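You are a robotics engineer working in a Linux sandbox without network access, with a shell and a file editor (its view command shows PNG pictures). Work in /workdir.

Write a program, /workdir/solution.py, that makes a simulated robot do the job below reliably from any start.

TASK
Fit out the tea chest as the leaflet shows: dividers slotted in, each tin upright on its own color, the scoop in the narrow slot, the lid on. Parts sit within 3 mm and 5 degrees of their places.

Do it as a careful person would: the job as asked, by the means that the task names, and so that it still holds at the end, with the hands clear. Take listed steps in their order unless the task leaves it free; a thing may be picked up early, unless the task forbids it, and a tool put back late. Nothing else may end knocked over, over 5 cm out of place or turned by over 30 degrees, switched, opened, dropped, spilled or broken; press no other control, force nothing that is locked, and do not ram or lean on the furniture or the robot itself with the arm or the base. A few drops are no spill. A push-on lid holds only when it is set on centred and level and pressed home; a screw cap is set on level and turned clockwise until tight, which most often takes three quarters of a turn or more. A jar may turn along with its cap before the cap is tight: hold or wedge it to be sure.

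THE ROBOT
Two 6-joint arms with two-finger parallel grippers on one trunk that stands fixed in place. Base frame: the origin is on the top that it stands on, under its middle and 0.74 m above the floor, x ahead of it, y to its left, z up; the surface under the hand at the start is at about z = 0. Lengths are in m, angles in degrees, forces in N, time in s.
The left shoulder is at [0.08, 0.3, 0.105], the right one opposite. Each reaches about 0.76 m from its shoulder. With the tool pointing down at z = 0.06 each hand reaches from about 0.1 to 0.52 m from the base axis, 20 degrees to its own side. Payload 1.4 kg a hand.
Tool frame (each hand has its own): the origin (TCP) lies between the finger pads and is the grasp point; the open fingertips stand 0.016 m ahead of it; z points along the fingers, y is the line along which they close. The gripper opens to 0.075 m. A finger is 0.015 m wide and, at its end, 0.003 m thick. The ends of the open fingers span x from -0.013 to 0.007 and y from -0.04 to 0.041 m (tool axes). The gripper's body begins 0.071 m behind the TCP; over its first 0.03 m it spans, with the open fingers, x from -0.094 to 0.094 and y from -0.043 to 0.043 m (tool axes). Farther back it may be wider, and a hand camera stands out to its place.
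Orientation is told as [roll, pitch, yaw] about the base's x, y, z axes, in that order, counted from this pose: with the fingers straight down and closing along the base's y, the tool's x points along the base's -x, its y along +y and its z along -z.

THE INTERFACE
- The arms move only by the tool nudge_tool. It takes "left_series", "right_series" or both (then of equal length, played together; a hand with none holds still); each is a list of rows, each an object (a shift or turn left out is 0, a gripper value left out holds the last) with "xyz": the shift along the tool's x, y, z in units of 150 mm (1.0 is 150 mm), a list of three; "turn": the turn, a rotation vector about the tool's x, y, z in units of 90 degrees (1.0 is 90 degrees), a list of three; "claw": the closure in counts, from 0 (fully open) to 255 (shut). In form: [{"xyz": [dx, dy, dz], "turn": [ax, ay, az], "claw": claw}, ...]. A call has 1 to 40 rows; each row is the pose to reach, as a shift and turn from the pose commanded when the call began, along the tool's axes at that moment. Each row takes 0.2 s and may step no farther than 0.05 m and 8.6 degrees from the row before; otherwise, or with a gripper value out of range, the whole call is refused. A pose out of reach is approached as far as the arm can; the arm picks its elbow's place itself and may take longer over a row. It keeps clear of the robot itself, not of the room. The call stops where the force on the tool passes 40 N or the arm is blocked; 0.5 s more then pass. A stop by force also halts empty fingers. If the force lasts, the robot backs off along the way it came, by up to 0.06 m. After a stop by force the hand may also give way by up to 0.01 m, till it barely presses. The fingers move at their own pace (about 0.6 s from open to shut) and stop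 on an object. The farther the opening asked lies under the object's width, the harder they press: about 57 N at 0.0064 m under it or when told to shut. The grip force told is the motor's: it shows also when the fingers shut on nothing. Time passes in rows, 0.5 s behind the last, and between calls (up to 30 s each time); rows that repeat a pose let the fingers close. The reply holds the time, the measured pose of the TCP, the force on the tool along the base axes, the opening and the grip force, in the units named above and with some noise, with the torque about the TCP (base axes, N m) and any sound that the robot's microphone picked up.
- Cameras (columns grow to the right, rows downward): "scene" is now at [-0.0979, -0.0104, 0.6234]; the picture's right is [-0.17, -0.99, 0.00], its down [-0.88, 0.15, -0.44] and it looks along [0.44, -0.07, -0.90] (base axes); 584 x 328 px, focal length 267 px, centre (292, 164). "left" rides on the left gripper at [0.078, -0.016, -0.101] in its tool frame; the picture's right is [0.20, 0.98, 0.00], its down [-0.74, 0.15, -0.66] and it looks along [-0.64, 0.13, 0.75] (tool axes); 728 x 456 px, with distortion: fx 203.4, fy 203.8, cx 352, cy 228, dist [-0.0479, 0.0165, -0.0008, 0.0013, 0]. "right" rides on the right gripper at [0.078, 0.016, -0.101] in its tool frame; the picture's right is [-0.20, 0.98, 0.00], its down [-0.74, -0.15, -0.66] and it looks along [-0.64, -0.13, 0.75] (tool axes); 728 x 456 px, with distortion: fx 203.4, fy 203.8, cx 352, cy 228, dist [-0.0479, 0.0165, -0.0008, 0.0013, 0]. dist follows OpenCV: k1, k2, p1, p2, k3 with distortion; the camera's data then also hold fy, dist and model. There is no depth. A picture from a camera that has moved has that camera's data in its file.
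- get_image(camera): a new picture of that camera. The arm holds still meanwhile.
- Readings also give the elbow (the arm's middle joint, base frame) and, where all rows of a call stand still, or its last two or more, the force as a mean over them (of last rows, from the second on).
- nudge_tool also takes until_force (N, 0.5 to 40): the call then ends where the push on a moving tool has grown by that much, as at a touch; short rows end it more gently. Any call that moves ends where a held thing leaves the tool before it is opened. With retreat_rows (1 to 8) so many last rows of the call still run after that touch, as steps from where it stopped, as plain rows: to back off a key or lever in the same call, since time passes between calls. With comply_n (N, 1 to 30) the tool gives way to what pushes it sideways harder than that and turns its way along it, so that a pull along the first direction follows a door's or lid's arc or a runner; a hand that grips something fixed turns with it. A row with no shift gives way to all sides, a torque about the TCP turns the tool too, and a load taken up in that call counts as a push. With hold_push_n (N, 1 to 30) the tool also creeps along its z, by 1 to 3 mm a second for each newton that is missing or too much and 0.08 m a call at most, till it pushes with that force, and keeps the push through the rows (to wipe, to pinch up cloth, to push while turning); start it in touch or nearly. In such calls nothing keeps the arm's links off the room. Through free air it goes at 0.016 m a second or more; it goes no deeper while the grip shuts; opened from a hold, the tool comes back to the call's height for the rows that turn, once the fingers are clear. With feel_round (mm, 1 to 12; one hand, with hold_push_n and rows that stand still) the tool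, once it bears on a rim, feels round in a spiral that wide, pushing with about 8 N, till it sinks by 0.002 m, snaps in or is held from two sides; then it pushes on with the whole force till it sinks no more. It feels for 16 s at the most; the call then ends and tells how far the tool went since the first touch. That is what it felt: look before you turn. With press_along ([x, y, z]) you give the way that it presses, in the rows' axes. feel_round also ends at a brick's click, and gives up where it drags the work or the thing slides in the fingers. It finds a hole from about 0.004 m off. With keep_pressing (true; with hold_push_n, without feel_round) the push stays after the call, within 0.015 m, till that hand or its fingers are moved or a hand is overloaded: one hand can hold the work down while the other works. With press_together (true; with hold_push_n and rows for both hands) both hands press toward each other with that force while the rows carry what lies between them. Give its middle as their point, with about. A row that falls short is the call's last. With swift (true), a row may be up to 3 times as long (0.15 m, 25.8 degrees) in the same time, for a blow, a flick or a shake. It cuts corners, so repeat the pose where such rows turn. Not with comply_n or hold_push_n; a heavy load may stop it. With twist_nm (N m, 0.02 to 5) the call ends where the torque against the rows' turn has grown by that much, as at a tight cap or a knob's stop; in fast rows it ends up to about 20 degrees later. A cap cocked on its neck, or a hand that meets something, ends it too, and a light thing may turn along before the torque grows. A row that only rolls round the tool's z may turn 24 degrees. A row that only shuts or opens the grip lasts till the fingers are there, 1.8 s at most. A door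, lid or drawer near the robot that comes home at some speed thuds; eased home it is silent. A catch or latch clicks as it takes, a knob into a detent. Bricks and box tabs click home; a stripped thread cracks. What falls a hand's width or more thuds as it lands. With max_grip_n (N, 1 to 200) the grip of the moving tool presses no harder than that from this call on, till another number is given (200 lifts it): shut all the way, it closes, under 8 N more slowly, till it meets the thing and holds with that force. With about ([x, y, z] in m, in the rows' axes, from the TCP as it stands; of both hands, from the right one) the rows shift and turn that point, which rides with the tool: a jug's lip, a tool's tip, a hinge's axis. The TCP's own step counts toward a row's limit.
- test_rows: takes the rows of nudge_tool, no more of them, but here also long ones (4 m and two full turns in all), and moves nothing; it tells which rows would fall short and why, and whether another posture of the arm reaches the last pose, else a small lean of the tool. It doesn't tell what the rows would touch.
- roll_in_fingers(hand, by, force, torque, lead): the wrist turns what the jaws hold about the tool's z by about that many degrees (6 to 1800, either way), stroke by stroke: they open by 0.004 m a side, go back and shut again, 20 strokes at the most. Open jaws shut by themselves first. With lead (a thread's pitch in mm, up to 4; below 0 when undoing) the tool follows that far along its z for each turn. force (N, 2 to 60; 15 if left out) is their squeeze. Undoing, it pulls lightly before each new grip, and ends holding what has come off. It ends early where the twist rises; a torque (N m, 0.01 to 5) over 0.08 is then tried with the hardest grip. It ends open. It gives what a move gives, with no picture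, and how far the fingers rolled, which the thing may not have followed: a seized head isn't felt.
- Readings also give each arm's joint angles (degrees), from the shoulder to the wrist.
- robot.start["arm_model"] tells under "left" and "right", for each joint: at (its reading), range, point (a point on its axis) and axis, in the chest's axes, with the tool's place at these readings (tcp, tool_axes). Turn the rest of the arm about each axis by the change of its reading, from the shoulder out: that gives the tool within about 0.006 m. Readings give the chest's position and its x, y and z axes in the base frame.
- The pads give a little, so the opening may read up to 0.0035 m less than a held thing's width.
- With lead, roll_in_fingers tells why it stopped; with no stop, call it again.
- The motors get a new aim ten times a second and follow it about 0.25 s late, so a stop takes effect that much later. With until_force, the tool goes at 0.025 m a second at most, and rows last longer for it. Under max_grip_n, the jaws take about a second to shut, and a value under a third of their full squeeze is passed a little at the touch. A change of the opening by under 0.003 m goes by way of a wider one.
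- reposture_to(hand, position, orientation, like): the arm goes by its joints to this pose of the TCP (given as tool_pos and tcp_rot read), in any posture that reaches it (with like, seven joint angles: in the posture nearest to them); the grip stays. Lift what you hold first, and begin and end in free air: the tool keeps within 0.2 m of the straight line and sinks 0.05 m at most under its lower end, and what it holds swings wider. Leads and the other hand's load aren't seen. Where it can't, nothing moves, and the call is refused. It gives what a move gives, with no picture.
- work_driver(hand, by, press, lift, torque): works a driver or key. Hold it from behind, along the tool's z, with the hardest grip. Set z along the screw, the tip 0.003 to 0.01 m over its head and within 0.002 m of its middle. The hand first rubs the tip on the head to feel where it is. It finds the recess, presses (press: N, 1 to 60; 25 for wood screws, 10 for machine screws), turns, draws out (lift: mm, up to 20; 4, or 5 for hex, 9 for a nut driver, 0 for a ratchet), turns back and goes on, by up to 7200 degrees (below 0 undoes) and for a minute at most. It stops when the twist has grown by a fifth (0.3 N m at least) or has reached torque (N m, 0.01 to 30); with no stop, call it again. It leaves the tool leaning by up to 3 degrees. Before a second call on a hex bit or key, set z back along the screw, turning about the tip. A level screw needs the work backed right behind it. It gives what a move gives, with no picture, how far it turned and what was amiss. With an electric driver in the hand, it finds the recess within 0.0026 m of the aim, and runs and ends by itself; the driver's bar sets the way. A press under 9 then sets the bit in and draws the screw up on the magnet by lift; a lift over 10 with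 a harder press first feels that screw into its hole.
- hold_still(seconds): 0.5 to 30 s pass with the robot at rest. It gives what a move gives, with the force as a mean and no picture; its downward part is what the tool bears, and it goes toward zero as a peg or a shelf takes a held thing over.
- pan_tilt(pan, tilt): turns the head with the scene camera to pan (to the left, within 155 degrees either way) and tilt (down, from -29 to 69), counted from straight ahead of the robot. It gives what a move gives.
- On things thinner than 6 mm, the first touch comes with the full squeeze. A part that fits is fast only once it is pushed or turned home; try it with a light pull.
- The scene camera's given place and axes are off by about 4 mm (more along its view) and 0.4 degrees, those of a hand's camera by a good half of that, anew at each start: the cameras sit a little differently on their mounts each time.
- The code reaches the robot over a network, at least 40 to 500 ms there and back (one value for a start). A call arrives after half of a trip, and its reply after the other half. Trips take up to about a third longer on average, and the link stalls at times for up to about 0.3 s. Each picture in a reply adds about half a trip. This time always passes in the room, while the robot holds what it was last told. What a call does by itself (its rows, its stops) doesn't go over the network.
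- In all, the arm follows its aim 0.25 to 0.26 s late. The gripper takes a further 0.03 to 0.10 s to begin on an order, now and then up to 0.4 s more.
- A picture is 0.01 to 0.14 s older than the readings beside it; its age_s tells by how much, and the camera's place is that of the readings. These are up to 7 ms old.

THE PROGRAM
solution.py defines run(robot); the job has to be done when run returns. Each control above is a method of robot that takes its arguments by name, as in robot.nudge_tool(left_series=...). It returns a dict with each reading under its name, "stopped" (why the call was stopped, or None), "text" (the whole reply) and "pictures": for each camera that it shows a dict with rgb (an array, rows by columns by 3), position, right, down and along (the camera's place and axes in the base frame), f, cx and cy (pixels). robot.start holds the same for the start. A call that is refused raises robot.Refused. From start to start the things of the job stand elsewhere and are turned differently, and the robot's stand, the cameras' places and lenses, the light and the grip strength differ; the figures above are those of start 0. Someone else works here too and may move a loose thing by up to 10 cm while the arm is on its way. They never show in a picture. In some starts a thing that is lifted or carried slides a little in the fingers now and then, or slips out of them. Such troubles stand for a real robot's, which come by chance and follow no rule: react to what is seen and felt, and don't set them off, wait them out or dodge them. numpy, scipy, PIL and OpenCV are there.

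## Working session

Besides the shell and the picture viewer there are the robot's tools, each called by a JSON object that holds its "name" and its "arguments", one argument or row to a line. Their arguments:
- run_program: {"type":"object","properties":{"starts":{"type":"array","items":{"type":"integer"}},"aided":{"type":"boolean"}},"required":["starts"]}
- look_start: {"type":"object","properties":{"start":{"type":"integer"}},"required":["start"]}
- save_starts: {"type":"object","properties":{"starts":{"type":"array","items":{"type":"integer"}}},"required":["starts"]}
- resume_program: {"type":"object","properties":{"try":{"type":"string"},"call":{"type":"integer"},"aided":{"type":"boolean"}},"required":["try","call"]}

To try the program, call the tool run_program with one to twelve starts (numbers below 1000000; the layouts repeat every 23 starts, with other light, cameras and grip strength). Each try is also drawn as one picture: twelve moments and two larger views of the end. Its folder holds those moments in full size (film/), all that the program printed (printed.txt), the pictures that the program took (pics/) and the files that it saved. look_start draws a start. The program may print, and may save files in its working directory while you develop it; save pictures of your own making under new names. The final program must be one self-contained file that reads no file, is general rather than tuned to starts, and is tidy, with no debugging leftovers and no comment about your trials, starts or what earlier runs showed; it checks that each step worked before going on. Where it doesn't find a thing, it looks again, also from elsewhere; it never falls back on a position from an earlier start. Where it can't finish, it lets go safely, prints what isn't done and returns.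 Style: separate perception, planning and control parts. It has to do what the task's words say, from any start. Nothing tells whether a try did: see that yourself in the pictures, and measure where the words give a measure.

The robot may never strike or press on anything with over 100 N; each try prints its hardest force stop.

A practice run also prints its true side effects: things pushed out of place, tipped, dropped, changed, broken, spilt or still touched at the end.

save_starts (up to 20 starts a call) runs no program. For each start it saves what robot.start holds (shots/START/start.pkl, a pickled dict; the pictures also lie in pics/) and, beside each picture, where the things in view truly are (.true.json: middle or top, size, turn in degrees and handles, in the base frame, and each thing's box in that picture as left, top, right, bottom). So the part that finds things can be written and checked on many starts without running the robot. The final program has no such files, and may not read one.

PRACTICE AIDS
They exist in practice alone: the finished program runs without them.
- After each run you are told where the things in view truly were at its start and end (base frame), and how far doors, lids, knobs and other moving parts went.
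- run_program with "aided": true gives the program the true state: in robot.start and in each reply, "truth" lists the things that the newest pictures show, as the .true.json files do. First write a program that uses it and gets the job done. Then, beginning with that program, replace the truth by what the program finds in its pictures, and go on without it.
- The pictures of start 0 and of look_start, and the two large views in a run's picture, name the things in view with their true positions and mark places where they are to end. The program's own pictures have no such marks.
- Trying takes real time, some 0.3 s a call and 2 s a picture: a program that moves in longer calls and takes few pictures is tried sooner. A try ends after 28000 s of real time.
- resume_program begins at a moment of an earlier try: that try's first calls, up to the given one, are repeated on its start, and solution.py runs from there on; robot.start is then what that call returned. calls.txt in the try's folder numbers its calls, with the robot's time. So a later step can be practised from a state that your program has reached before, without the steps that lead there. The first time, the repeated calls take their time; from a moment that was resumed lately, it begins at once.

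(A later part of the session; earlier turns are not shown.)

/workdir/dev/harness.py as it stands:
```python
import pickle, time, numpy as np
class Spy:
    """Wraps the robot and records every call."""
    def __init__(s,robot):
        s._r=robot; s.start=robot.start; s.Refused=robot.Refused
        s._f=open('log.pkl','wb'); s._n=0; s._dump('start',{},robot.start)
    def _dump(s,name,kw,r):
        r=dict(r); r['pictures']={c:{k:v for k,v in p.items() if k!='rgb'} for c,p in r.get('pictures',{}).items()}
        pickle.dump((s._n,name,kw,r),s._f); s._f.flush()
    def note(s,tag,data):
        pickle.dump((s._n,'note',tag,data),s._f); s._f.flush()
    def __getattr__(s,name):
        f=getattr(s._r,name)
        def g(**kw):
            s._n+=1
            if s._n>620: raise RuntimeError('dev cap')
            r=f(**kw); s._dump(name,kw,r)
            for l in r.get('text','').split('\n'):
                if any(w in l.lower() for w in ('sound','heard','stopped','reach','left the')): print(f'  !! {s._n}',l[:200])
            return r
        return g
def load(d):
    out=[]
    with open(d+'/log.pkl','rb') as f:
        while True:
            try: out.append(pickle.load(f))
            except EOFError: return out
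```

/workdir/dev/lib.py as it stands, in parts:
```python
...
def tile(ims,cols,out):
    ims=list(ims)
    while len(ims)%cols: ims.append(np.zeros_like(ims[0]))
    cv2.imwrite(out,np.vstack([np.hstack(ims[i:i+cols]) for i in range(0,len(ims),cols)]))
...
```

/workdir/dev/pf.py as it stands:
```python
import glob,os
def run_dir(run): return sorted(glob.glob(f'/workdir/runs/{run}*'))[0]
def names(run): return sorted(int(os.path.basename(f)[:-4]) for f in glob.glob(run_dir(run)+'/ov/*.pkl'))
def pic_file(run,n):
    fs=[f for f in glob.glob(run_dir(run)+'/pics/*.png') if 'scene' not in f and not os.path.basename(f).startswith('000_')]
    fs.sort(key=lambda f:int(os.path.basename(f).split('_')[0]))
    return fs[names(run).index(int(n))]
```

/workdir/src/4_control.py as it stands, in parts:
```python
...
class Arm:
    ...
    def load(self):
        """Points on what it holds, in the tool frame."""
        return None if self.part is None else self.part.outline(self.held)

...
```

```bash
cd /workdir/runs; ls 044_start190/pics | sed -n 85,105p; cat ../dev/ov.py; cat ../dev/lib.py
```

```text
120_right.json
120_right.png
122_right.json
122_right.png
124_right.json
124_right.png
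126_right.json
126_right.png
128_right.json
128_right.png
132_right.json
132_right.png
137_left.json
137_left.png
139_left.json
139_left.png
143_left.json
143_left.png
146_left.json
146_left.png
157_right.json
import sys,glob,cv2,numpy as np
d=sys.argv[1]; names=sys.argv[2].split(','); cols=int(sys.argv[3]) if len(sys.argv)>3 else 2; sc=float(sys.argv[4]) if len(sys.argv)>4 else .6
crop=[int(x) for x in sys.argv[5].split(',')] if len(sys.argv)>5 else None
ims=[]
for n in names:
    im=cv2.imread(glob.glob(f'/workdir/runs/{d}*/ov/{int(n):03d}.jpg')[0])
    if crop: im=im[crop[1]:crop[3],crop[0]:crop[2]].copy(); cv2.putText(im,n,(4,20),0,.7,(0,255,255),2)
    ims.append(cv2.resize(im,None,fx=sc,fy=sc,interpolation=cv2.INTER_AREA))
while len(ims)%cols: ims.append(ims[0]*0)
cv2.imwrite('/workdir/view/a.png',np.vstack([np.hstack(ims[i:i+cols]) for i in range(0,len(ims),cols)]))
"""dev: load the src parts as one module namespace"""
import glob, sys, types, pickle, json
sys.path.insert(0,'/workdir/dev')
def source(): return ''.join(l for f in sorted(glob.glob('/workdir/src/*.py')) for l in open(f) if '#DBG' not in l)
_ns={}
for _f in sorted(glob.glob('/workdir/src/*.py')): exec(compile(open(_f).read(),_f,'exec'),globals())
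from harness import load
from pf import pic_file, names, run_dir
np.set_printoptions(precision=3,suppress=True,linewidth=200)
def read_pose(r,h): return pose(Rotation.from_euler('xyz',r[h+'_tcp_rot'],degrees=True).as_matrix()@TOOL_DOWN,r[h+'_tool_pos'])
def true_pose(t): return upright(t['centre'][0],t['centre'][1],t['foot_top_z'][0],t['yaw']*DEG)
def run_views(d):
    L=load(d); fs=[f for f in sorted(glob.glob(d+'/pics/*.png'),key=lambda f:int(f.split('/')[-1].split('_')[0])) if not f.split('/')[-1].startswith('000_')]
    out=[]; last=None; i=0
    for n,name,kw,r in L:
        if name=='note': continue
        if 'left_tool_pos' in r: last=r
        if name=='get_image':
            c=kw['camera']; p=dict(r['pictures'][c]); p['rgb']=cv2.imread(fs[i])[:,:,::-1].copy(); v=View(p); v.name=fs[i].split('/')[-1][:-4]; v.cam=c; v.state=last; v.truth=r.get('truth'); v.pic=p; v.n=n
            if c!='scene': v.tool=read_pose(last,c); v.block_hand(v.tool,last[c+'_width'])
            out.append(v); i+=1
    return out
def overlay(v,items,scale=2,crop=None,blocked=None,gamma=1.0):
    im=(255*(v.pic['rgb'][:,:,::-1]/255.)**gamma).astype(np.uint8); im=cv2.resize(im,None,fx=scale,fy=scale,interpolation=cv2.INTER_CUBIC)
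    b=v.blocked if blocked is None else blocked
    cs,_=cv2.findContours(cv2.resize(b,im.shape[1::-1],interpolation=cv2.INTER_NEAREST),cv2.RETR_LIST,cv2.CHAIN_APPROX_SIMPLE); cv2.drawContours(im,cs,-1,(255,128,0),1)
    allp=[]
    for shape,T in items:
        e=shape.edges[~hidden_by(shape.solids,shape.edges[:,:3],carry(inverse(T),v.pose[:3,3]))]; e=np.vstack([e,lump_outlines(v,shape,T)]); e=e[v.shows(carry(T,e[:,:3]),b)]
        if not len(e): continue
        f,n,c=match_edges(v,e,T,1.5); u=v.pixels(carry(T,e[:,:3])); r=((u-f)*n).sum(1); allp.append(u)
        for p,x,k in zip(u,r,c):
            x0,y0=((p+0.5)*scale-0.5).round().astype(int); cv2.circle(im,(int(x0),int(y0)),1+(scale>3),(0,255,0) if abs(x)<0.7 and k>0.03 else (0,0,255),-1)
    if crop and allp:
        u=np.vstack(allp); c=(u.min(0)+u.max(0))/2; x0=int(np.clip(c[0]-crop[0]/2,0,v.size[0]-crop[0])*scale); y0=int(np.clip(c[1]-crop[1]/2,0,v.size[1]-crop[1])*scale); im=im[y0:y0+int(crop[1]*scale),x0:x0+int(crop[0]*scale)]
    elif crop: im=im[:int(crop[1]*scale),:int(crop[0]*scale)]
    im=im[::-1,::-1].copy() if v.cam!='scene' else im.copy()
    cv2.putText(im,v.name,(4,14),0,0.5,(0,255,255)); return im
def tile(ims,cols,out):
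    ims=list(ims)
    while len(ims)%cols: ims.append(np.zeros_like(ims[0]))
    cv2.imwrite(out,np.vstack([np.hstack(ims[i:i+cols]) for i in range(0,len(ims),cols)]))
def shot(i,c):
    s=pickle.load(open(f'/workdir/shots/{i}/start.pkl','rb')); v=View(s['pictures'][c]); v.pic=s['pictures'][c]; v.cam=c; v.name=f'{i}{c}'; v.state=s
    v.truth=json.load(open(f'/workdir/shots/{i}/pics/000_{c}.true.json'))['things']
    if c!='scene': v.tool=read_pose(s,c)
    return v
def multi(v,shape,guess,spread,n=12,seed=0,**kw):
    rng=np.random.default_rng(seed); best=None
    for k in range(n):
        f=fit_shape(v,shape,guess,spread,start=rng.normal(size=6)*np.array(spread)*0.6*(k>0),**kw)
        if best is None or f.points>best.points: best=f
    return best
def all_things(i):
    out=[]
    for c in ('scene','left','right'):
        for t in json.load(open(f'/workdir/shots/{i}/pics/000_{c}.true.json'))['things']:
            if not any(u['name']==t['name'] and u['centre']==t['centre'] for u in out): out.append(t)
    return out
def fill_truth(w,things):
    names={'tea chest':w.chest,'tea scoop':w.scoop,'tea chest lid':w.lid}
    for t in w.tins: names[t.name.replace(' tin',' tea tin')]=t
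    for t in things:
        if t['name'] in names: names[t['name']].move_to(true_pose(t))
        if t['name']=='long divider': w.rest.move_to(true_pose(t)@inverse(upright(0,REST_PITCH,REST_TOP)))
        if t['name']=='leaflet' and abs(t['centre'][1])<0.4 and not w.leaflets: w.leaflets=[Leaflet()]; w.leaflets[0].pose=upright(t['centre'][0]-0.0965,t['centre'][1])

def replay(run,n):
    """eyes, arm, view as they were when hand picture n was taken"""
    d=run_dir(run)
    eyes,side,p=pickle.load(open(f'{d}/ov/{n:03d}.pkl','rb')); arm=eyes.arms[side]
    p['rgb']=cv2.imread(pic_file(run,n))[:,:,::-1].copy()
    for a,b in zip(eyes.workplace.parts,Workplace().parts):
        for k,x in b.__dict__.items():
            if k not in('pose','contents','measured','refuted'): setattr(a,k,x)
    for a in eyes.arms.values():
        c=a.calibration
        for L in (c.nominal,c.linkage):
            for k,x in Linkage(a.side).__dict__.items(): L.__dict__.setdefault(k,x)
        if len(c.state)==9:
            k=[0,1,2,3,4,5,12,13,14]; st=np.zeros(15); st[k]=c.state; D=Calibration(a.side).doubt; D[np.ix_(k,k)]=c.doubt; c.state,c.doubt=st,D
    w=eyes.workplace
    for a in (w.chest,w.rest,*w.parts): a.__dict__.setdefault('measured',None)
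    v=View(p); v.pic=p; v.cam=arm.name; v.name=f'{run}:{n}'; v.items=[]; v.pose=arm.tool@eyes.mounts[side]; v.block_hand(arm.tool,arm.width)
    return eyes,arm,v
```

```bash
cd /workdir/runs; for f in 03[5-9]*/trace.txt 04*/trace.txt; do awk -v f=${f%/*} '/^== lid/{p=1} p&&/hover|stage/{s=$0; gsub(/[\[\]]/," ",s); split(s,a," "); o=o sprintf(" | %5.1f %5.1f %4.1f",a[2],a[3],a[4])} p&&/PLACED/{s=$0; gsub(/[\[\]]/," ",s); split(s,a," "); printf "%s %s => %4.1f %4.1f %4.1f  %4.1f %4.1f %4.1f\n", f,o,a[2],a[3],a[4],a[5],a[6],a[7]; o=""} p&&/SETBACK/{print f, $0}' $f; done | uniq | head -90
```

```text
035_start69   SETBACK the chest isn't where it was
035_start69   SETBACK the chest can't be found
035_start69   SETBACK the chest isn't where it was
035_start69   SETBACK the chest can't be found
035_start74   SETBACK the chest isn't where it was
035_start74   SETBACK no arm can bring the lid to its place
035_start75   SETBACK the chest isn't where it was
035_start75   SETBACK the chest can't be found
035_start75   SETBACK the chest isn't where it was
035_start75   SETBACK the chest can't be found
035_start75   SETBACK the chest isn't where it was
035_start75   SETBACK the chest can't be found
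036_start69  |   4.4   4.1  0.6 |   3.5   4.3  9.4 |  -1.1  -1.1  8.5 |  -1.4  -1.4  1.4 |  -0.1  -0.1 -1.2 =>  0.0 -1.4 -1.3   1.1 -0.4  0.0
036_start74  |   4.3   3.7  0.2 |   3.7   4.0 10.8 |  -2.0   0.0 10.3 |  -1.5  -1.7  2.8 |   0.3  -1.8  0.7 => -0.2 -2.0  1.3  -0.3 -0.1  0.0
036_start75  |   4.0   3.8 -0.2 |   4.0   3.1 10.6 |  -0.6  -1.9  9.1 |  -0.4  -1.7  2.2 |  -0.2  -1.0 -2.1 =>  0.8 -2.0 -1.4  -1.0 -0.2  0.0
037_start76   SETBACK the lid doesn't go on
037_start76   SETBACK the chest isn't where it was
037_start76   SETBACK the chest has moved
037_start76   SETBACK the right arm was stopped: stopped in row 8 (right hand): the held thing left the tool; the commanded pose is now the measured one
037_start77  |   4.5   4.4 -0.1 |   3.6   4.2 10.3 |  -0.7  -2.2  9.1 |  -0.8  -2.4  3.5 |   0.8  -0.2  0.8 =>  0.7 -1.3  1.7   0.9 -0.5  0.1
037_start78   SETBACK the chest isn't where it was
037_start79  |   3.5   5.2 -0.7 |   3.6   3.7 11.5 |  -1.4  -2.9 10.2 |  -1.6  -2.7  2.5 |   0.1  -3.4  1.7 =>  0.3 -2.1  1.7  -0.4 -0.0 -0.3
037_start80  |   3.7   4.8 -0.3 |   3.8   4.3 10.3 |  -0.4  -1.8 10.4 |  -0.6  -1.9  3.6 |   0.4  -1.0  0.7 =>  1.2  0.3  0.6   0.1 -0.3  0.2
037_start81   SETBACK the chest isn't where it was
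037_start82  |  -3.2  -4.3  0.6 |  -3.6  -4.1  9.2 |   1.0   1.3  9.1 |   1.5   0.8  1.7 |   0.3   0.7 -1.5 =>  0.6  1.1 -1.5   0.1 -0.5 -0.0
037_start83  |  -4.3  -3.5 -1.0 |  -4.0  -3.5  8.8 |   1.8   1.2  9.5 |   1.5   1.5  2.2 |   1.2   0.5 -0.3 =>  0.6  1.1 -0.3   0.6  0.5  0.1
038_start70  |   4.1   3.4 -0.2 |   4.3   3.4  8.6 |  -2.1   0.2  9.4 |  -1.4  -1.1  1.4 |   0.6   0.7 -1.3 => -0.7 -1.2 -0.7   0.2  0.0  0.1
038_start76  |  -3.3  -3.5  0.5 |  -4.3  -3.0  8.5 |   2.7   0.4  9.9 |   3.1   0.9  3.5 |   1.8  -1.7 -0.5 =>  0.6  0.9 -1.2   0.4  0.5 -0.3
038_start78  |  -2.8  -3.7 -0.1 |  -3.8  -3.6  8.3 |   1.2  -0.4 10.0 |   0.8  -0.1  3.2 |  -0.6  -0.5 -0.0 => -0.1 -0.5 -1.2  -0.2  0.1 -0.2
038_start81  |   3.2   4.5  0.3 |   4.5   4.1  8.7 |  -0.9  -2.3  9.5 |  -1.1  -2.6  2.9 |  -0.3  -0.9 -1.2 => -0.5 -0.4 -0.9   0.2  0.2 -0.0
038_start84  |  -3.7  -3.5 -0.5 |  -3.4  -3.3 10.4 |   0.4   2.2  9.3 |   0.3   1.6  2.8 |   1.3   0.5 -1.2 =>  0.7  0.3 -0.5  -0.9  0.3 -0.1
038_start86  |   4.1   3.4 -0.3 |   3.9   3.8 10.2 |  -2.6   0.1  9.7 |  -2.2   0.2  2.1 |  -0.2  -0.7 -0.9 => -0.5  0.1 -0.2  -0.3 -0.6  0.1
038_start88  |   4.4   2.3  1.3 |   5.0   2.8 10.2 |  -1.0  -1.5 10.0 |  -0.9  -1.6  2.1 |  -1.0  -0.7 -0.5 => -0.3 -0.9 -0.2   0.4 -0.1 -0.1
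038_start89  |  -2.6  -4.1 -0.5 |  -3.5  -3.2 10.0 |   0.3   2.3  9.8 |  -0.1   2.0  2.5 |  -0.1  -0.2 -1.7 =>  1.0  1.2 -1.8   1.1 -0.4 -0.1
038_start90  |   5.9   5.1 -0.1 |   4.6   3.8 10.3 |  -0.9  -1.3  9.4 |  -0.8  -1.1  2.1 |  -0.7  -0.5 -1.5 => -0.2 -0.9 -1.2  -0.2  0.1 -0.0
044_start184  |   3.9   4.3 -0.4 |   4.6   3.4 10.7 |  -1.7  -1.6  8.9 |  -2.2  -1.5  0.9 |  -1.1   0.1 -1.2 => -0.8 -1.9 -1.3   0.1  0.5 -0.2
044_start185  |   3.4   3.5 -0.4 |   5.3   3.7  9.7 |  -1.2  -0.8  9.5 |  -1.1  -0.8  1.1 |   0.6   1.1 -1.4 => -0.6 -0.9 -1.5  -0.4  0.2 -0.1
044_start186  |  -3.9  -4.5  0.1 |  -4.0  -3.9  9.0 |   0.6   1.6  9.4 |   0.2   1.7  1.7 |  -0.1   0.8 -1.4 =>  0.7  0.7 -0.8   0.2 -0.1 -0.0
044_start187  |   3.8   5.1 -0.4 |   3.5   4.4 10.1 |  -1.6  -1.5  8.4 |  -1.5  -1.7  1.4 |  -0.9  -1.2 -1.1 => -0.7 -1.8 -1.5   0.5  0.1 -0.1
044_start188  |  -4.0  -3.4 -0.4 |  -2.3  -3.5  9.0 |  -0.2   1.6 10.8 |   0.5   1.7  4.6 |   1.2   0.8  1.2 =>  0.3  0.1  3.2   0.0  2.2 -0.4
044_start188   SETBACK the chest has to be measured anew
044_start188   SETBACK there is no room to set the lid down
044_start188   SETBACK the chest has to be measured anew
044_start188   SETBACK there is no room to set the lid down
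044_start188   SETBACK the chest has to be measured anew
044_start188   SETBACK there is no room to set the lid down
044_start188   SETBACK the chest has to be measured anew
044_start188   SETBACK there is no room to set the lid down
044_start188   SETBACK the chest has to be measured anew
044_start188   SETBACK there is no room to set the lid down
044_start188   SETBACK the chest has to be measured anew
044_start188   SETBACK there is no room to set the lid down
044_start188   SETBACK the chest has to be measured anew
044_start188   SETBACK there is no room to set the lid down
044_start188   SETBACK the chest has to be measured anew
044_start189  |   3.1   3.0 -0.5 |   4.5   4.2 10.1 |  -2.1  -0.5 10.1 |  -2.0  -0.5  2.2 |   0.0  -1.4 -0.9 => -0.4  0.7 -0.4  -0.4 -0.4 -0.0
044_start191  |  -4.9  -3.2 -1.6 |  -3.7  -4.1  9.5 |   4.2   0.1 10.5 |   3.5  -0.1  3.7 |   3.8  -2.8  0.5 => -1.1  0.7 -0.7   0.4  0.7 -0.3
044_start192  |   3.2   3.8 -0.4 |   3.9   3.8 10.0 |  -1.7  -2.5  8.4 |  -1.3  -2.2  1.9 |  -0.4  -0.4 -2.2 => -0.3  0.1 -1.0  -0.4  0.0  0.1
044_start193  |  -4.3  -3.3 -0.4 |  -3.7  -3.7 11.4 |   1.2   0.3  9.9 |   0.8   0.1  3.4 |  -0.1  -0.8 -1.5 =>  0.3 -0.1 -1.4   0.1  0.2 -0.1
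044_start194  |   4.3   4.0  1.4 |   3.8   4.2  9.5 |  -3.1  -1.1  9.5 |  -2.3  -1.2  3.0 |  -1.3  -1.4 -0.7 => -0.3  0.5 -0.8  -0.0 -0.1  0.1
044_start195  |   4.0   3.1  0.9 |   3.8   4.0  8.2 |  -2.1  -2.0  8.0 |  -2.4  -2.3  2.3 |  -0.4  -0.3 -1.4 => -0.7 -0.5 -1.7  -0.1 -0.0  0.1
```

```bash
cd /workdir/runs; awk '/== scoop/{f=1} /== lid/{f=0} f' 044_start186/trace.txt | grep -v "chest r0" | head -120 | cut -c1-190
```

```text
== scoop
  plan scoop -1 relay 7.26
    [242] scoop r0 sup 0.96 n 146 d [ 3.  -3.2 -0.6] [ 1.2 -1.8 -2.1]
      free vs standing [ 0.5  0.2 -0.6] [ 1.2 -1.7  0.1]
    [244] scoop r0 sup 0.90 n 146 d [ 0.7  1.2 -0.7] [ 4.6 -2.1  0.1]
      free vs standing [ 0.6  0.7 -0.8] [ 4.6 -2.   0.6]
    [247] scoop r0 sup 0.97 n 94 d [-0.5  0.6 -0.9] [-0.1 -1.8 -0.1]
      free vs standing [ 0.4  0.1 -0.9] [-0.1 -1.8 -0.2]
  width 0.0128 held vs plan [-0.2 -0.1 -1.1] [-0.  -0.1 -0.2] [ 36.  19. 107.  59.  -2.  22.]
  plan scoop -1 relay 7.05
    [250] held 0.89 n 86 | 0.96 n 94 [-0.   0.1 -0. ] [-0.   0.3  0.1] | 0.96 n 94 [-0.   0.1 -0.1] [-0.   0.2  0.1]
  plan scoop -1  3.83
    [256] scoop r0 sup 0.92 n 144 d [ 0.1 -2.  -0.6] [ 0.5  0.7 -0.5]
      free vs standing [ 0.   0.  -0.5] [ 0.5  0.7 -0.1]
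    [258] scoop r0 sup 0.86 n 120 d [-1.1  0.  -0.7] [-0.9  0.5  0. ]
      free vs standing [ 0.  -0.3 -0.6] [-0.9  0.5 -0.1]
    [261] scoop r0 sup 0.98 n 50 d [ 0.2 -0.8 -3.9] [-0.8  0.8 -0.3]
      free vs standing [-0.1 -0.3 -3.9] [-0.7  0.8  0.5]
  width 0.0128 held vs plan [-0.7 -1.  -0.2] [ 0.2 -0.1  0.7] [55. 28. 93. 59. -0. 55.]
  plan scoop -1  5.42
  seat [ -5.   8. 118.  54.  -0. -12.]
    [264] held 0.52 n 25 | 0.95 n 47 [-0.5 -0.  -0.2] [ 0.   1.8 -0. ] | 0.94 n 50 [ 5.7 -0.  -1.6] [ 0.   0.3 -0. ]
     MOVED 1
    [266] held 0.97 n 48 | 0.94 n 46 [-0.1 -0.  -0. ] [0. 0. 0.] | 0.94 n 46 [-0.1 -0.  -0.1] [ 0. -0.  0.]
    [268] held 0.88 n 43 | 0.90 n 44 [-0.  -0.  -0.2] [ 0.   0.6 -0. ] | 0.55 n 27 [ 0.3 -0.   4.2] [ 0.  -1.3 -0. ]
   line [ 0.57  0.07 -0.73] [0.12 0.16 0.08] top -0.5 chest [ 301.6 -268.5] 5.8
    [270] held 0.74 n 36 | 0.66 n 32 [ 0.3 -0.  -0. ] [ 0.  -1.5 -0. ] | 0.65 n 32 [ 0.4 -0.   0.6] [ 0.  -2.1 -0. ]
   sink 30 [-0.46  0.2   0.45] [-0.01 -0.21 -0.  ] top 0.7 chest [ 301.2 -269. ] 5.7
    [272] held 0.57 n 27 | 0.84 n 41 [0.5 0.  0.2] [ 0.  -2.3  0. ] | 0.92 n 45 [ 0.5 -0.   1.1] [ 0.  -1.8  0. ]
     MOVED 1
   sink 1 [-0.16 -0.04  0.72] [ 0.08 -2.62 -0.1 ] top 4.2 chest [ 301.4 -269.3] 5.7
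    [274] held 0.59 n 28 | 0.95 n 47 [-0.6 -0.  -0.2] [ 0.   2.4 -0. ] | 0.95 n 47 [-0.6 -0.  -0.9] [ 0.   1.8 -0. ]
     MOVED 1
    [276] held 0.94 n 46 | 0.94 n 46 [ 0.  -0.  -0.1] [ 0.  -0.1 -0. ] | 0.94 n 46 [ 0.1 -0.  -1. ] [ 0.  -0.9 -0. ]
   line [-1.04 -0.01  0.64] [-0.03  0.15 -0.06] top 0.8 chest [ 301.4 -268.7] 5.8
    [278] held 0.67 n 32 | 0.65 n 31 [0. 0. 0.] [-0.   0.7  0. ] | 0.65 n 31 [-0.3  0.   1.2] [0.  2.9 0. ]
   sink 30 [-0.07  0.11  0.96] [-0.1   0.09 -0.13] top 1.1 chest [ 300.7 -268.6] 5.8
    [280] held 0.61 n 29 | 0.85 n 41 [0.7 0.  0.3] [ 0.  -2.7  0. ] | 0.91 n 45 [ 0.5 -0.   1.9] [ 0.  -1.6 -0. ]
     MOVED 1
   sink 1 [0.56 0.07 0.72] [ 0.01 -2.91 -0.17] top 4.5 chest [ 301.1 -269. ] 5.7
    [282] held 0.65 n 31 | 0.93 n 46 [-0.6 -0.  -0.3] [ 0.   2.6 -0. ] | 0.90 n 45 [-0.5 -0.  -1.3] [0.  1.8 0. ]
     MOVED 1
    [284] held 0.90 n 44 | 0.88 n 43 [-0.1 -0.  -0.1] [ 0.  -0.1 -0. ] | 0.94 n 46 [ 0.1 -0.  -1. ] [ 0.  -0.8  0. ]
   line [ 0.2  -0.86  0.96] [ 0.13 -0.28 -0.17] top 1.4 chest [ 301.7 -268.5] 5.9
    [286] held 0.68 n 33 | 0.82 n 40 [ 0.3 -0.  -0.1] [ 0.  -2.6 -0. ] | 0.82 n 40 [ 0.7 -0.  -1.3] [ 0. -4. -0.]
   sink 30 [-0.15  0.77  0.52] [ 0.17 -0.05 -0.17] top 0.6 chest [ 301.4 -268.2] 5.8
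    [288] held 0.57 n 27 | 0.87 n 42 [0.5 0.  0.2] [ 0.  -2.7  0. ] | 0.83 n 40 [ 0.4 -0.   1.5] [ 0.  -1.8  0. ]
     MOVED 1
   sink 1 [-0.68  0.54  0.75] [ 0.14 -2.81 -0.19] top 4.5 chest [ 301.1 -268.8] 5.8
    [290] held 0.59 n 28 | 0.94 n 46 [-0.6 -0.  -0.2] [ 0.   2.5 -0. ] | 0.91 n 45 [-0.5 -0.  -0.7] [0.  2.1 0. ]
     MOVED 1
    [292] held 0.94 n 46 | 0.94 n 46 [-0.  -0.  -0.1] [ 0.   0.3 -0. ] | 0.96 n 47 [ 0.1 -0.  -1. ] [ 0.  -0.5 -0. ]
   line [-1.15 -0.66  1.48] [-0.12  0.16 -0.02] top 1.7 chest [ 301.6 -268.5] 5.8
    [294] held 0.67 n 32 | 0.76 n 37 [ 0.4 -0.   0.1] [ 0. -2.  0.] | 0.80 n 39 [ 0.5 -0.   0.2] [ 0.  -2.6 -0. ]
   sink 30 [0.4  0.28 1.03] [ 0.02  0.43 -0.  ] top 1.6 chest [ 301.2 -268.4] 5.8
    [296] held 0.55 n 26 | 0.80 n 39 [0.6 0.  0.3] [ 0.  -2.5  0. ] | 0.81 n 40 [ 0.5 -0.   1.6] [ 0.  -1.5  0. ]
     MOVED 1
   sink 1 [-0.99  0.64  0.74] [-0.13 -2.94 -0.13] top 4.6 chest [ 300.9 -269.1] 5.8
    [298] held 0.61 n 29 | 0.95 n 47 [-0.6 -0.  -0.2] [-0.  3. -0.] | 0.93 n 46 [-0.6  0.  -0.9] [-0.   2.5  0. ]
     MOVED 1
    [300] held 1.00 n 49 | 1.00 n 49 [-0.  -0.  -0.1] [ 0.   0.1 -0. ] | 0.95 n 47 [ 0.1 -0.  -1.2] [-0.  -0.8 -0. ]
   line [-1.36  0.24 -0.96] [0.22 0.13 0.11] top -0.8 chest [ 301.5 -268.5] 5.7
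    [302] held 0.66 n 32 | 0.85 n 41 [ 0.4 -0.   0. ] [ 0.  -2.6 -0. ] | 0.88 n 43 [ 0.6 -0.  -1.2] [ 0.  -4.4 -0. ]
   sink 30 [0.63 0.43 0.14] [-0.13 -0.35 -0.  ] top 0.6 chest [ 301.2 -268.6] 5.8
    [304] held 0.61 n 29 | 0.82 n 40 [0.6 0.  0.2] [ 0.  -2.7  0. ] | 0.85 n 42 [ 0.4 -0.   1.9] [ 0.  -1.4  0. ]
     MOVED 1
   sink 1 [0.51 0.68 0.64] [-0.01 -2.85 -0.15] top 4.4 chest [ 301.  -268.6] 5.8
    [306] held 0.57 n 27 | 0.91 n 45 [-0.6 -0.  -0.2] [ 0.   2.9 -0. ] | 0.91 n 45 [-0.5 -0.  -1.3] [ 0.   1.9 -0. ]
     MOVED 1
  SETBACK the scoop doesn't go in
    [309] held 0.53 n 25 | 0.71 n 34 [ 0.4 -0.   0.2] [ 0.  -2.7  0. ] | 0.79 n 39 [ 0.3 -0.   2.3] [ 0.  -1.8 -0. ]
  plan scoop -1  3.75
    [315] scoop r0 sup 0.77 n 108 d [-0.9  0.7 -0.9] [-1.4  1.2  0.2]
      free vs standing [-0.1 -0.2 -0.9] [-1.3  1.2  0.1]
    [317] scoop r0 sup 0.77 n 122 d [-0.9 -0.3 -1.4] [-2.5  1.5 -0.2]
      free vs standing [-0.2 -0.9 -1.4] [-2.5  1.5 -0.3]
    [320] scoop r0 sup 0.95 n 49 d [-0.6 -1.1 -4.5] [-1.2  0.7 -0.3]
      free vs standing [-0.1 -0.1 -4.5] [-1.2  0.7  1. ]
  width 0.0128 held vs plan [ 1.1 -1.4 -0.7] [-0.   0.1  1.3] [-18.  32.  87.  61.  -0. -18.]
  plan scoop -1  6.03
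  seat [ -5.   9. 118.  54.   0. -12.]
    [323] held 0.80 n 40 | 0.87 n 44 [-0.3 -0.  -0. ] [ 0.   0.6 -0. ] | 0.90 n 45 [-0.4 -0.   0.3] [ 0.   1.1 -0. ]
    [325] held 0.55 n 27 | 0.71 n 36 [0.2 0.  0. ] [-0.  5.  0.] | 0.77 n 38 [-1.1  0.   2.4] [0. 7. 0.]
    [327] held 0.64 n 31 | 0.93 n 47 [-0.4 -0.   0. ] [ 0.   2.2 -0. ] | 0.96 n 48 [-0.5 -0.   1.1] [ 0.   3.5 -0. ]
     MOVED 1
   line [ 0.47  0.3  -0.61] [ 0.21  2.29 -0.13] top 2.4 chest [ 301.3 -268.4] 5.8
    [329] held 0.64 n 31 | 0.71 n 35 [ 0.5 -0.   0.1] [ 0.  -3.3 -0. ] | 0.72 n 36 [ 0.5 -0.   0.4] [ 0. -3. -0.]
   sink 30 [0.26 0.58 1.09] [-0.27 -0.   -0.24] top 1.2 chest [ 301.5 -268.5] 5.7
    [331] held 0.58 n 28 | 0.78 n 39 [0.4 0.  0.3] [ 0.  -2.3  0. ] | 0.82 n 41 [ 0.2 -0.   2.4] [ 0.  -0.8 -0. ]
     MOVED 1
   sink 1 [0.57 0.39 1.72] [-0.19 -2.32 -0.28] top 4.8 chest [ 301.1 -269.2] 5.7
    [333] held 0.66 n 33 | 0.95 n 48 [-0.4 -0.   0. ] [ 0.   2.6 -0. ] | 0.95 n 48 [-0.6 -0.   0.6] [ 0.   3.3 -0. ]
     MOVED 1
    [335] held 1.00 n 50 | 1.00 n 50 [-0.  -0.  -0.1] [ 0.  -0.1 -0. ] | 1.00 n 50 [ 0.1 -0.  -0.5] [ 0.  -0.5 -0. ]
   line [-0.44 -0.61 -0.42] [ 0.06 -0.02 -0.17] top -0.4 chest [ 301.5 -268.8] 5.8
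    [337] held 0.66 n 32 | 0.70 n 35 [ 0.4 -0.   0.1] [ 0.  -2.4  0. ] | 0.72 n 36 [-0.4 -0.   2.4] [ 0.   3.7 -0. ]
   sink 30 [-0.15  0.14  0.34] [ 0.19  0.22 -0.16] top 0.6 chest [ 301.3 -268.3] 5.9
    [339] held 0.56 n 27 | 0.82 n 41 [0.5 0.  0.3] [-0.  -2.8  0. ] | 0.78 n 39 [ 0.3 -0.   2.3] [ 0.  -1.3 -0. ]
     MOVED 1
   sink 1 [-0.2   0.09  1.74] [ 0.16 -2.86 -0.31] top 5.5 chest [ 301.1 -268.4] 5.9
    [341] held 0.61 n 30 | 0.95 n 48 [-0.5 -0.  -0. ] [ 0.  3. -0.] | 0.95 n 48 [-0.7 -0.   0.4] [ 0.   3.6 -0. ]
     MOVED 1
    [343] held 0.94 n 47 | 0.94 n 47 [-0. -0.  0.] [ 0.   0.1 -0. ] | 0.94 n 47 [-0. -0. -0.] [ 0.   0.1 -0. ]
   line [-1.01 -0.35  1.1 ] [-0.09  0.27 -0.04] top 1.5 chest [ 301.7 -268.7] 5.7
    [345] held 0.74 n 36 | 0.62 n 31 [ 0.5 -0.   0.1] [ 0.  -2.9  0. ] | 0.59 n 29 [ 0.6 -0.   0.3] [ 0.  -3.1 -0. ]
   sink 30 [0.44 0.   0.63] [-0.16  0.26 -0.13] top 1.0 chest [ 301.1 -268.8] 5.7
    [347] held 0.58 n 28 | 0.80 n 40 [0.5 0.  0.3] [-0.  -2.5  0. ] | 0.85 n 43 [ 0.4 -0.   1.8] [ 0.  -1.5 -0. ]
     MOVED 1
   sink 1 [-1.01  0.25  1.7 ] [-0.06 -2.62 -0.18] top 5.1 chest [ 301.2 -269.5] 5.7
    [349] held 0.68 n 34 | 0.94 n 47 [-0.6 -0.   0. ] [ 0.   2.7 -0. ] | 0.94 n 47 [-0.7 -0.   0.7] [ 0.   3.5 -0. ]
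     MOVED 1
    [351] held 0.94 n 47 | 0.97 n 49 [-0.1 -0.  -0. ] [ 0.   0.4 -0. ] | 0.95 n 48 [-0.1 -0.   0.1] [ 0.   0.6 -0. ]
   line [-0.66 -1.02  0.45] [-0.07 -0.08 -0.05] top 0.6 chest [ 302.  -268.4] 5.9
    [353] held 0.74 n 36 | 0.71 n 35 [ 0.3 -0.   0. ] [ 0.  -1.8 -0. ] | 0.69 n 34 [ 0.5 -0.  -0.1] [ 0.  -2.8 -0. ]
   sink 30 [ 0.99 -0.06  0.27] [-0.06 -0.13 -0.1 ] top 0.4 chest [ 301.3 -268.8] 5.7
    [355] held 0.55 n 26 | 0.80 n 40 [0.5 0.  0.2] [ 0.  -1.9  0. ] | 0.78 n 39 [ 0.4 -0.   1.2] [ 0.  -1.2 -0. ]
     MOVED 1
   sink 1 [-1.3   0.39  0.97] [-0.07 -2.19 -0.2 ] top 3.9 chest [ 301.  -268.9] 5.8
    [357] held 0.71 n 35 | 0.71 n 35 [0.  0.  0.1] [0.  0.6 0. ] | 0.76 n 38 [-0.1 -0.   1.7] [ 0.   1.8 -0. ]
   centre [-1.11  0.26 -0.54] [ 0.05 -1.55 -0.21] top 1.5 chest [ 301.4 -269. ] 5.8
```

```bash
cd /workdir/dev; python3 ov.py 044_start186 268,270,272,274 2 1.0 400,150,1050,600
```

```text
(no output)
```

View /workdir/view/a.png

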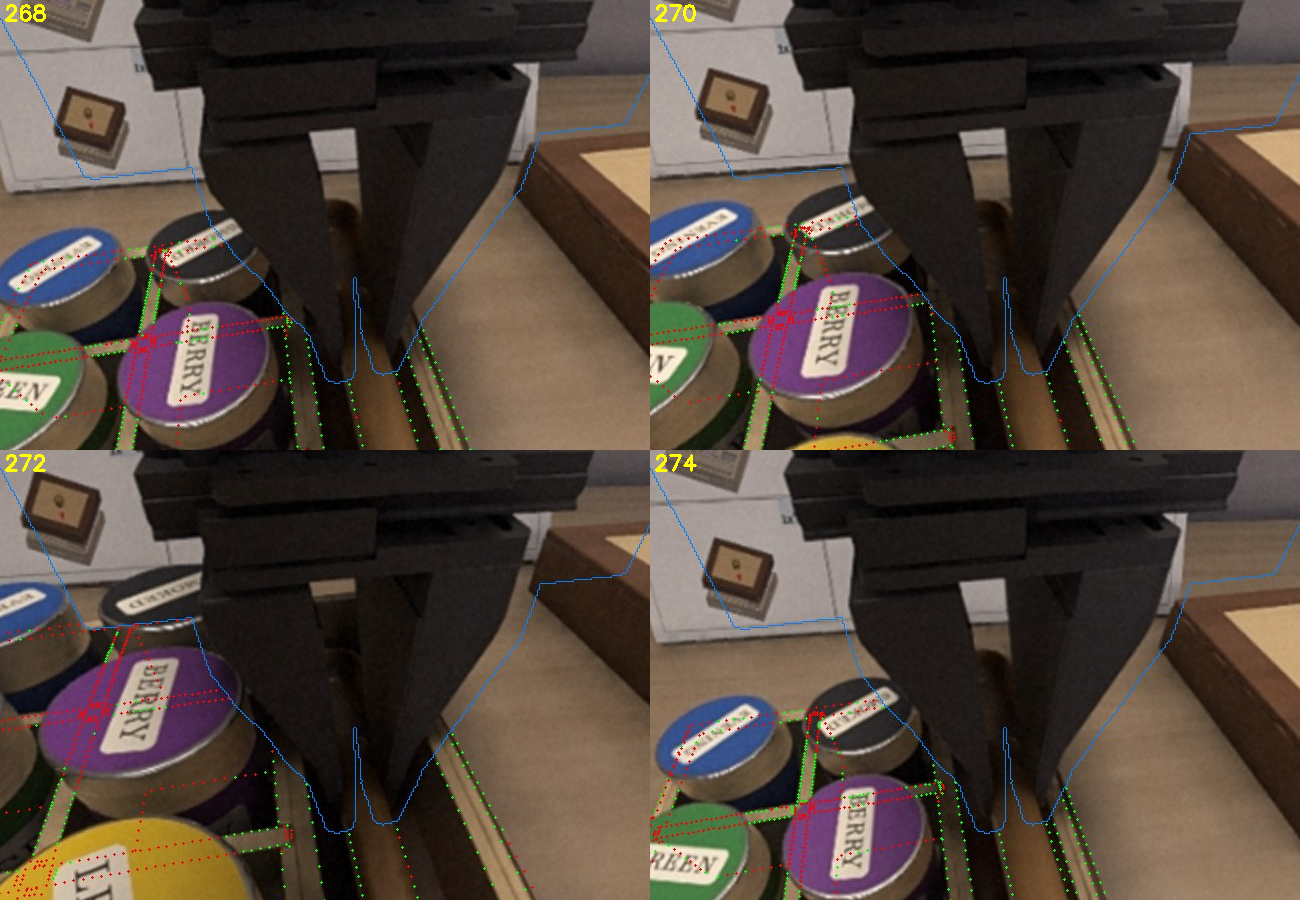

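```bash
cd /workdir/runs; for f in 03[6-8]*/trace.txt 044*/trace.txt; do awk -v f=${f%/*} '/^==/{p=($2=="scoop")} p&&/sink/{s=$0; sub(/.*top /,"",s); split(s,a," "); o=o sprintf(" %s:%s",$2,a[1])} END{print f,o}' $f; done | cut -c1-200; echo; for f in 03[6-8]*/trace.txt 044*/trace.txt; do awk  '/^==/{p=($3=="tin")} p&&/sink/{s=$0; sub(/.*top /,"",s); split(s,a," "); if (a[1]>3) printf(" %s:%s",$2,a[1])}' $f; done
```

```text
036_start69  30:0.5 3:0.5
036_start70 
036_start74  30:-0.1 3:0.4
036_start75  30:0.3 3:0.7
037_start76  30:3.2 3:-1.1
037_start77  30:1.2 3:-0.7 30:-1.4 3:1.7 30:0.7 3:6.4 30:0.3 3:5.1 30:0.9 3:3.9 30:0.5 3:6.4 30:0.5 3:2.2 30:0.3 3:4.3 30:-0.7 3:4.7 30:0.2 3:4.4 30:-0.2 3:4.3 30:-6.1 3:-0.8
037_start78  30:0.8 3:5.0 30:3.3 3:0.1
037_start79  30:-0.2 3:0.3
037_start80  30:-2.3 3:1.1
037_start81  30:0.5 3:2.9
037_start82  30:1.6 3:2.2
037_start83  30:0.5 3:0.5
038_start70  30:0.4 1:0.2
038_start76  30:1.6 1:3.9
038_start78  30:0.9 1:1.0
038_start81  30:-3.2 1:0.4
038_start84  30:5.4 30:6.8 30:7.1 30:8.7 30:8.1 30:0.3 1:1.3
038_start85 
038_start86  30:0.6 1:0.1
038_start87 
038_start88  30:1.6 1:2.2
038_start89  30:0.9 1:1.0
038_start90  30:0.2 1:-0.2
038_start91 
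044_start184  30:0.4 1:1.1
044_start185  30:0.2 1:0.8
044_start186  30:0.7 1:4.2 30:1.1 1:4.5 30:0.6 1:4.5 30:1.6 1:4.6 30:0.6 1:4.4 30:1.2 1:4.8 30:0.6 1:5.5 30:1.0 1:5.1 30:0.4 1:3.9
044_start187  30:0.2 1:2.6
044_start188  30:0.4 1:3.8
044_start189  30:0.2 1:0.2
044_start190 
044_start191  30:0.9 1:2.9
044_start192  30:0.3 1:1.4
044_start193  30:1.6 1:6.0 30:0.7 1:4.9 30:1.4 1:5.9 30:-0.4 1:7.4 30:1.1 1:5.1 30:-0.2 1:3.7
044_start194  30:0.7 1:1.5
044_start195  30:-0.7 1:1.4

 30:3.5 1:3.2 1:4.2 30:5.0
```

```bash
cd /workdir/runs; awk '/== scoop/{f=1} /== lid/{f=0} f' 038_start84/trace.txt | grep -v "chest r0" | head -48 | cut -c1-190;  awk '/== scoop/{f=1} /== lid/{f=0} f' 044_start193/trace.txt | grep -v "chest r0" | head -30 | cut -c1-190
```

```text
== scoop
  plan scoop 1 relay 5.27
    [243] scoop r0 sup 0.95 n 157 d [ 2.  -2.3 -1.3] [-0.4 -2.2 -0.3]
      free vs standing [ 0.6 -0.2 -1.2] [-0.4 -2.2  0.1]
    [245] scoop r0 sup 0.89 n 150 d [ 1.2  0.2 -2.5] [-3.7 -2.3 -0. ]
      free vs standing [ 0.5 -0.7 -2.4] [-3.6 -2.3 -0.4]
    [248] scoop r0 sup 0.89 n 88 d [ 0.2 -0.3 -1.6] [ 0.2 -1.1 -0.4]
      free vs standing [ 0.1 -0.1 -1.5] [ 0.2 -1.1  0.1]
  width 0.0129 held vs plan [-0.1 -0.1 -0.9] [-0.4 -0.2  0.5] [-42.  41.  73.  61.  -3. -34.]
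  plan scoop 1 relay 5.16
    [251] held 0.71 n 75 | 0.74 n 74 [ 0.2 -0.   0.4] [ 0.  -0.1 -0. ] | 0.87 n 85 [ 0.3 -0.   1.8] [-0.   2.2 -0. ]
  plan scoop -1  2.41
    [260] scoop r0 sup 0.18 n 27 d [-0.4 -0.3 -0.7] [-0.  -0.2  0.2]
    [260] scoop r0.04 sup 0.91 n 118 d [-0.5  9.6  1.3] [ 3.   0.  -1.2]
      free vs standing [-0.1  0.5  1.3] [3.  0.1 0.2]
    [262] scoop r0 sup 0.81 n 122 d [-0.8 -0.7 -0. ] [-0.1 -0.2 -0.2]
      free vs standing [-0. -0.  0.] [-0.1 -0.2  0. ]
    [265] scoop r0 sup 0.92 n 47 d [ 0.1  1.  -0.3] [ 0.1 -1.9  0.1]
      free vs standing [ 0.4 -0.1 -0.3] [ 0.1 -1.9  0.2]
  width 0.0129 held vs plan [ 0.4 -0.3 -0.2] [-0.1  0.1  0.2] [50. 32. 86. 62.  0. 22.]
  plan scoop -1  2.65
  seat [-10.  -5. 131.  54.   0.  -0.]
    [268] held 0.29 n 13 | 0.54 n 26 [-0.9 -0.  -0.2] [ 0.   4.3 -0. ] | 0.87 n 41 [ 0.2 -0.  -6.5] [ 0.  -1.4 -0. ]
     MOVED 1
     MOVED 1.6
    [270] held 0.63 n 29 | 0.64 n 30 [-0.1 -0.   0. ] [0.  0.2 0. ] | 0.77 n 37 [ 0.3 -0.  -4.5] [  0.  -10.1  -0. ]
    [272] held 0.79 n 37 | 0.72 n 33 [-0.  0.  0.] [-0.   0.4  0. ] | 0.76 n 35 [-0.   0.  -0.1] [-0.   0.3  0. ]
   line [-0.19 -0.3  -1.03] [-0.15  0.26 -0.26] top -0.7 chest [ 247.6 -280. ] -9.4
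    [274] held 0.54 n 25 | 0.75 n 36 [0.2 0.  0.1] [-0.  -4.7  0. ] | 0.74 n 35 [ 0.1 -0.   2. ] [ 0.  -3.1  0. ]
     MOVED 1
   sink 30 [-0.09  0.1  -0.72] [-0.16 -4.66 -0.27] top 5.4 chest [ 247.4 -280.4] -9.6
    [276] held 0.50 n 23 | 0.80 n 38 [-0.3 -0.  -0. ] [ 0.   4.8 -0. ] | 0.79 n 37 [-0.1 -0.  -1.9] [0.  2.7 0. ]
     MOVED 1
    [278] held 0.64 n 30 | 0.73 n 34 [-0.  0.  0.] [-0.   0.5  0. ] | 0.76 n 35 [-0.1  0.   0.5] [-0.   0.9  0. ]
   line [-1.39 -0.78  0.54] [-0.02 -0.12 -0.04] top 0.7 chest [ 247.4 -279.8] -9.5
    [280] held 0.44 n 20 | 0.84 n 40 [0. 0. 0.] [ 0.  -5.1  0. ] | 0.72 n 34 [-0.1  0.   1.5] [-0.  -4.4  0. ]
     MOVED 1
   sink 30 [0.25 0.79 0.34] [ 0.06 -4.94 -0.03] top 6.8 chest [ 247.2 -279.8] -9.5
    [282] held 0.48 n 22 | 0.70 n 33 [ 0. -0. -0.] [0.  5.4 0. ] | 0.81 n 37 [ 0.2 -0.  -3.2] [0.  1.5 0. ]
     MOVED 1
    [284] held 0.72 n 34 | 0.73 n 34 [-0. -0. -0.] [ 0.  -0.4 -0. ] | 0.72 n 34 [ 0.  -0.   0.3] [0.  0.2 0. ]
   line [-2.1   0.09  0.65] [-0.18  0.14  0.05] top 0.9 chest [ 247.3 -280.1] -9.5
    [286] held 0.70 n 33 | 0.69 n 33 [0.  0.  0.1] [ 0. -1.  0.] | 0.71 n 33 [-0.1  0.   1.6] [-0.   0.9  0. ]
   line [-0.34 -0.04  0.37] [0.17 0.01 0.14] top 0.4 chest [ 247.4 -279.9] -9.5
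    [288] held 0.57 n 26 | 0.80 n 38 [-0.1 -0.   0. ] [ 0.  -5.3 -0. ] | 0.80 n 38 [-0.1 -0.   0. ] [ 0.  -5.3 -0. ]
     MOVED 1
   sink 30 [1.55 0.95 0.15] [-0.08 -5.33  0.06] top 7.1 chest [ 247.5 -279.9] -9.5
    [290] held 0.58 n 27 | 0.64 n 30 [-0.  -0.  -0.1] [ 0.  -1.4 -0. ] | 0.77 n 35 [ 0.2 -0.  -2.6] [ 0.  2. -0.]
== scoop
  plan scoop 1  3.98
    [369] scoop r0 sup 0.82 n 118 d [-8.  -3.5  1.1] [-1.8  1.6  0.7]
      free vs standing [-0.1 -0.5  1.1] [-1.8  1.6  0.3]
    [371] scoop r0 sup 0.86 n 125 d [ 1.  -0.1  0.3] [0.  2.  0.2]
      free vs standing [-0.3 -0.   0.4] [0.  1.9 0.3]
    [374] scoop r0 sup 1.00 n 48 d [-0.  -0.3  1.1] [-0.3  0.6  0.1]
      free vs standing [-0.1 -0.2  1. ] [-0.3  0.6  0. ]
  width 0.013 held vs plan [-0.   0.6 -0.8] [-0.5  0.1 -0.3] [ 61. -20. 145.  56.   0.  81.]
  plan scoop 1  4.81
  seat [-34.  10. 115.  54.   0. -45.]
    [377] held 0.66 n 34 | 0.82 n 42 [-0.1  0.  -0. ] [-0.   1.5  0. ] | 0.88 n 43 [-0.3  0.  -0.2] [-0.   1.3  0. ]
    [379] held 0.46 n 22 | 0.68 n 34 [-0.3  0.  -0.2] [-0.  6. -0.] | 0.90 n 43 [-0.6 -0.  -4.9] [ 0.  2. -0.]
     MOVED 1
    [381] held 0.81 n 40 | 0.81 n 39 [-0.3  0.  -0.2] [-0.  -0.4 -0. ] | 0.98 n 47 [ 0.  -0.  -3.8] [ 0.  -3.9 -0. ]
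   line [-0.5  -0.05  0.12] [-0.55  0.08 -0.11] top 0.3 chest [256. 187.] 11.5
    [383] held 0.66 n 33 | 0.73 n 36 [-0.1  0.  -0.1] [-0.   0.3 -0. ] | 0.80 n 38 [ 0.   0.  -3.1] [ 0.  -3.5  0. ]
   sink 30 [-0.14 -0.42  1.07] [-0.34  0.41 -0.1 ] top 1.6 chest [256.  186.7] 11.4
    [385] held 0.49 n 23 | 0.87 n 42 [ 0.2  0.  -0.1] [ 0.  -3.8 -0. ] | 0.94 n 45 [ 0.5 -0.  -2.5] [ 0.  -5.7 -0. ]
     MOVED 1
   sink 1 [-0.09 -0.57  2.23] [-0.55 -2.75 -0.1 ] top 6.0 chest [255.4 186.5] 11.3
    [387] held 0.39 n 18 | 0.77 n 39 [-0.3  0.  -0.2] [-0.   4.1  0. ] | 0.88 n 43 [-0.5  0.  -3.6] [-0.   0.8  0. ]
     MOVED 1
    [389] held 0.84 n 41 | 0.83 n 40 [-0.3  0.  -0.2] [-0.  -0.5  0. ] | 0.93 n 45 [-0.1  0.  -3.3] [-0.  -3.6  0. ]
   line [-0.38  0.47 -0.72] [-0.06  0.58 -0.2 ] top 0.0 chest [256.1 187.6] 11.6
    [391] held 0.79 n 39 | 0.80 n 39 [-0.3  0.  -0.2] [-0.   0.4  0. ] | 0.85 n 41 [-0.1  0.  -2.7] [-0.  -2.6  0. ]
   sink 30 [1.19 0.45 0.66] [-0.24  0.01  0.09] top 0.7 chest [255.9 187. ] 11.4
    [393] held 0.51 n 24 | 0.88 n 43 [ 0.2  0.  -0.1] [-0.  -2.4  0. ] | 0.94 n 45 [ 0.5  0.  -3.3] [-0.  -5.1 -0. ]
     MOVED 1
   sink 1 [0.84 1.34 1.96] [-0.09 -2.24  0.31] top 4.9 chest [255.2 186.9] 11.4
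```

```bash
cd /workdir/dev; cat > t65.py <<'EOF'
from lib import *
for run,n in (('018_start5',99),('037_start76',586),('038_start81',143),('038_start81',153),('038_start88',270),('044_start190',179),('044_start193',185)):
    L=load('/workdir/runs/'+run)
    print('==',run,n)
    for k,name,kw,r in L:
        if n-3<=k<=n and name=='nudge_tool':
            h='left' if 'left_series' in kw else 'right'
            print(k,len(kw[h+'_series']),r['time_s'],r[h+'_tool_pos'],r[h+'_width'],r['stopped'] and r['stopped'][:30], r['text'].split('\n')[-1][:100] if 'thud' in r['text'] else '')
EOF
python3 t65.py
```

```text
== 018_start5 99
96 5 158.5 [0.4375, -0.0218, 0.064] 0.0681 None 
97 2 159.7 [0.4376, -0.022, 0.063] 0.0456 None 
99 6 162.5 [0.4388, -0.0227, 0.0943] 0.0 stopped in row 6 (right hand): 
== 037_start76 586
583 6 1193.3 [0.4207, -0.2995, 0.06] 0.0499 None 
584 2 1194.5 [0.4206, -0.2995, 0.0592] 0.0228 None 
586 8 1197.5 [0.4267, -0.2988, 0.1048] 0.0 stopped in row 8 (right hand): 
== 038_start81 143
140 6 332.7 [0.3961, 0.3897, 0.06] 0.0685 None 
141 2 334.5 [0.3964, 0.3885, 0.0598] 0.0454 None 
143 8 337.2 [0.399, 0.3906, 0.1058] 0.0 stopped in row 8 (left hand):  
== 038_start81 153
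150 6 350.1 [0.4016, 0.3915, 0.0581] 0.0682 None 
151 2 351.9 [0.4015, 0.3916, 0.0577] 0.0454 None 
153 8 355.1 [0.4024, 0.392, 0.1032] 0.0 stopped in row 8 (left hand):  
== 038_start88 270
267 2 635.5 [0.6101, 0.109, 0.056] 0.0455 None 
269 8 638.0 [0.6124, 0.1094, 0.103] 0.0455 None 
270 25 642.4 [0.3694, 0.0772, 0.1747] 0.0 stopped in row 15 (left hand): stopped in row 15 (left hand): the held thing left the tool; the commanded pose is now the measured 
== 044_start190 179
176 2 389.9 [0.2447, 0.0295, 0.0636] 0.0452 None 
178 8 392.3 [0.2453, 0.0304, 0.1076] 0.0452 None 
179 18 394.6 [0.2925, -0.0622, 0.1564] 0.0 stopped in row 7 (right hand): 
== 044_start193 185
182 6 459.0 [0.3726, 0.4262, 0.0598] 0.0685 None 
183 2 460.3 [0.3727, 0.4261, 0.0593] 0.0454 None 
185 8 463.5 [0.3721, 0.4251, 0.106] 0.0 stopped in row 8 (left hand):  
```

```bash
cd /workdir/dev; cat > /tmp/v.py <<'EOF'
from lib import *
L=load('/workdir/runs/044_start190')
print([(k,kw.get('camera'),kw.get('pan')) for k,name,kw,r in L if 180<k<226 and name in('get_image',)])
ims=[]
for n in (182,195,223,251):
    im=cv2.imread(pic_file('044_start190',n))[::-1,::-1]; ims.append(cv2.resize(im[100:400,200:550],None,fx=1.8,fy=1.8,interpolation=cv2.INTER_CUBIC))
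tile(ims,2,'/workdir/view/a.png')
EOF
PYTHONPATH=. python3 /tmp/v.py
```

```text
Traceback (most recent call last):
  File "/tmp/v.py", line 1, in <module>
    from lib import *
  File "/workdir/dev/lib.py", line 6, in <module>
    for _f in sorted(glob.glob('/workdir/src/*.py')): exec(compile(open(_f).read(),_f,'exec'),globals())
                                                      ~~~~^^^^^^^^^^^^^^^^^^^^^^^^^^^^^^^^^^^^^^^^^^^^^^
  File "/workdir/src/0_head.py", line 10, in <module>
    import cv2
ModuleNotFoundError: No module named 'cv2'
```

```bash
cd /workdir/dev; cp /tmp/v.py v.py; python3 v.py
```

```text
[(182, 'right', None), (188, 'scene', None), (190, 'scene', None), (192, 'scene', None), (195, 'right', None), (201, 'scene', None), (203, 'scene', None), (205, 'scene', None), (207, 'right', None), (209, 'right', None), (211, 'right', None), (213, 'right', None), (215, 'right', None), (217, 'right', None), (219, 'right', None), (221, 'right', None), (223, 'right', None)]
```

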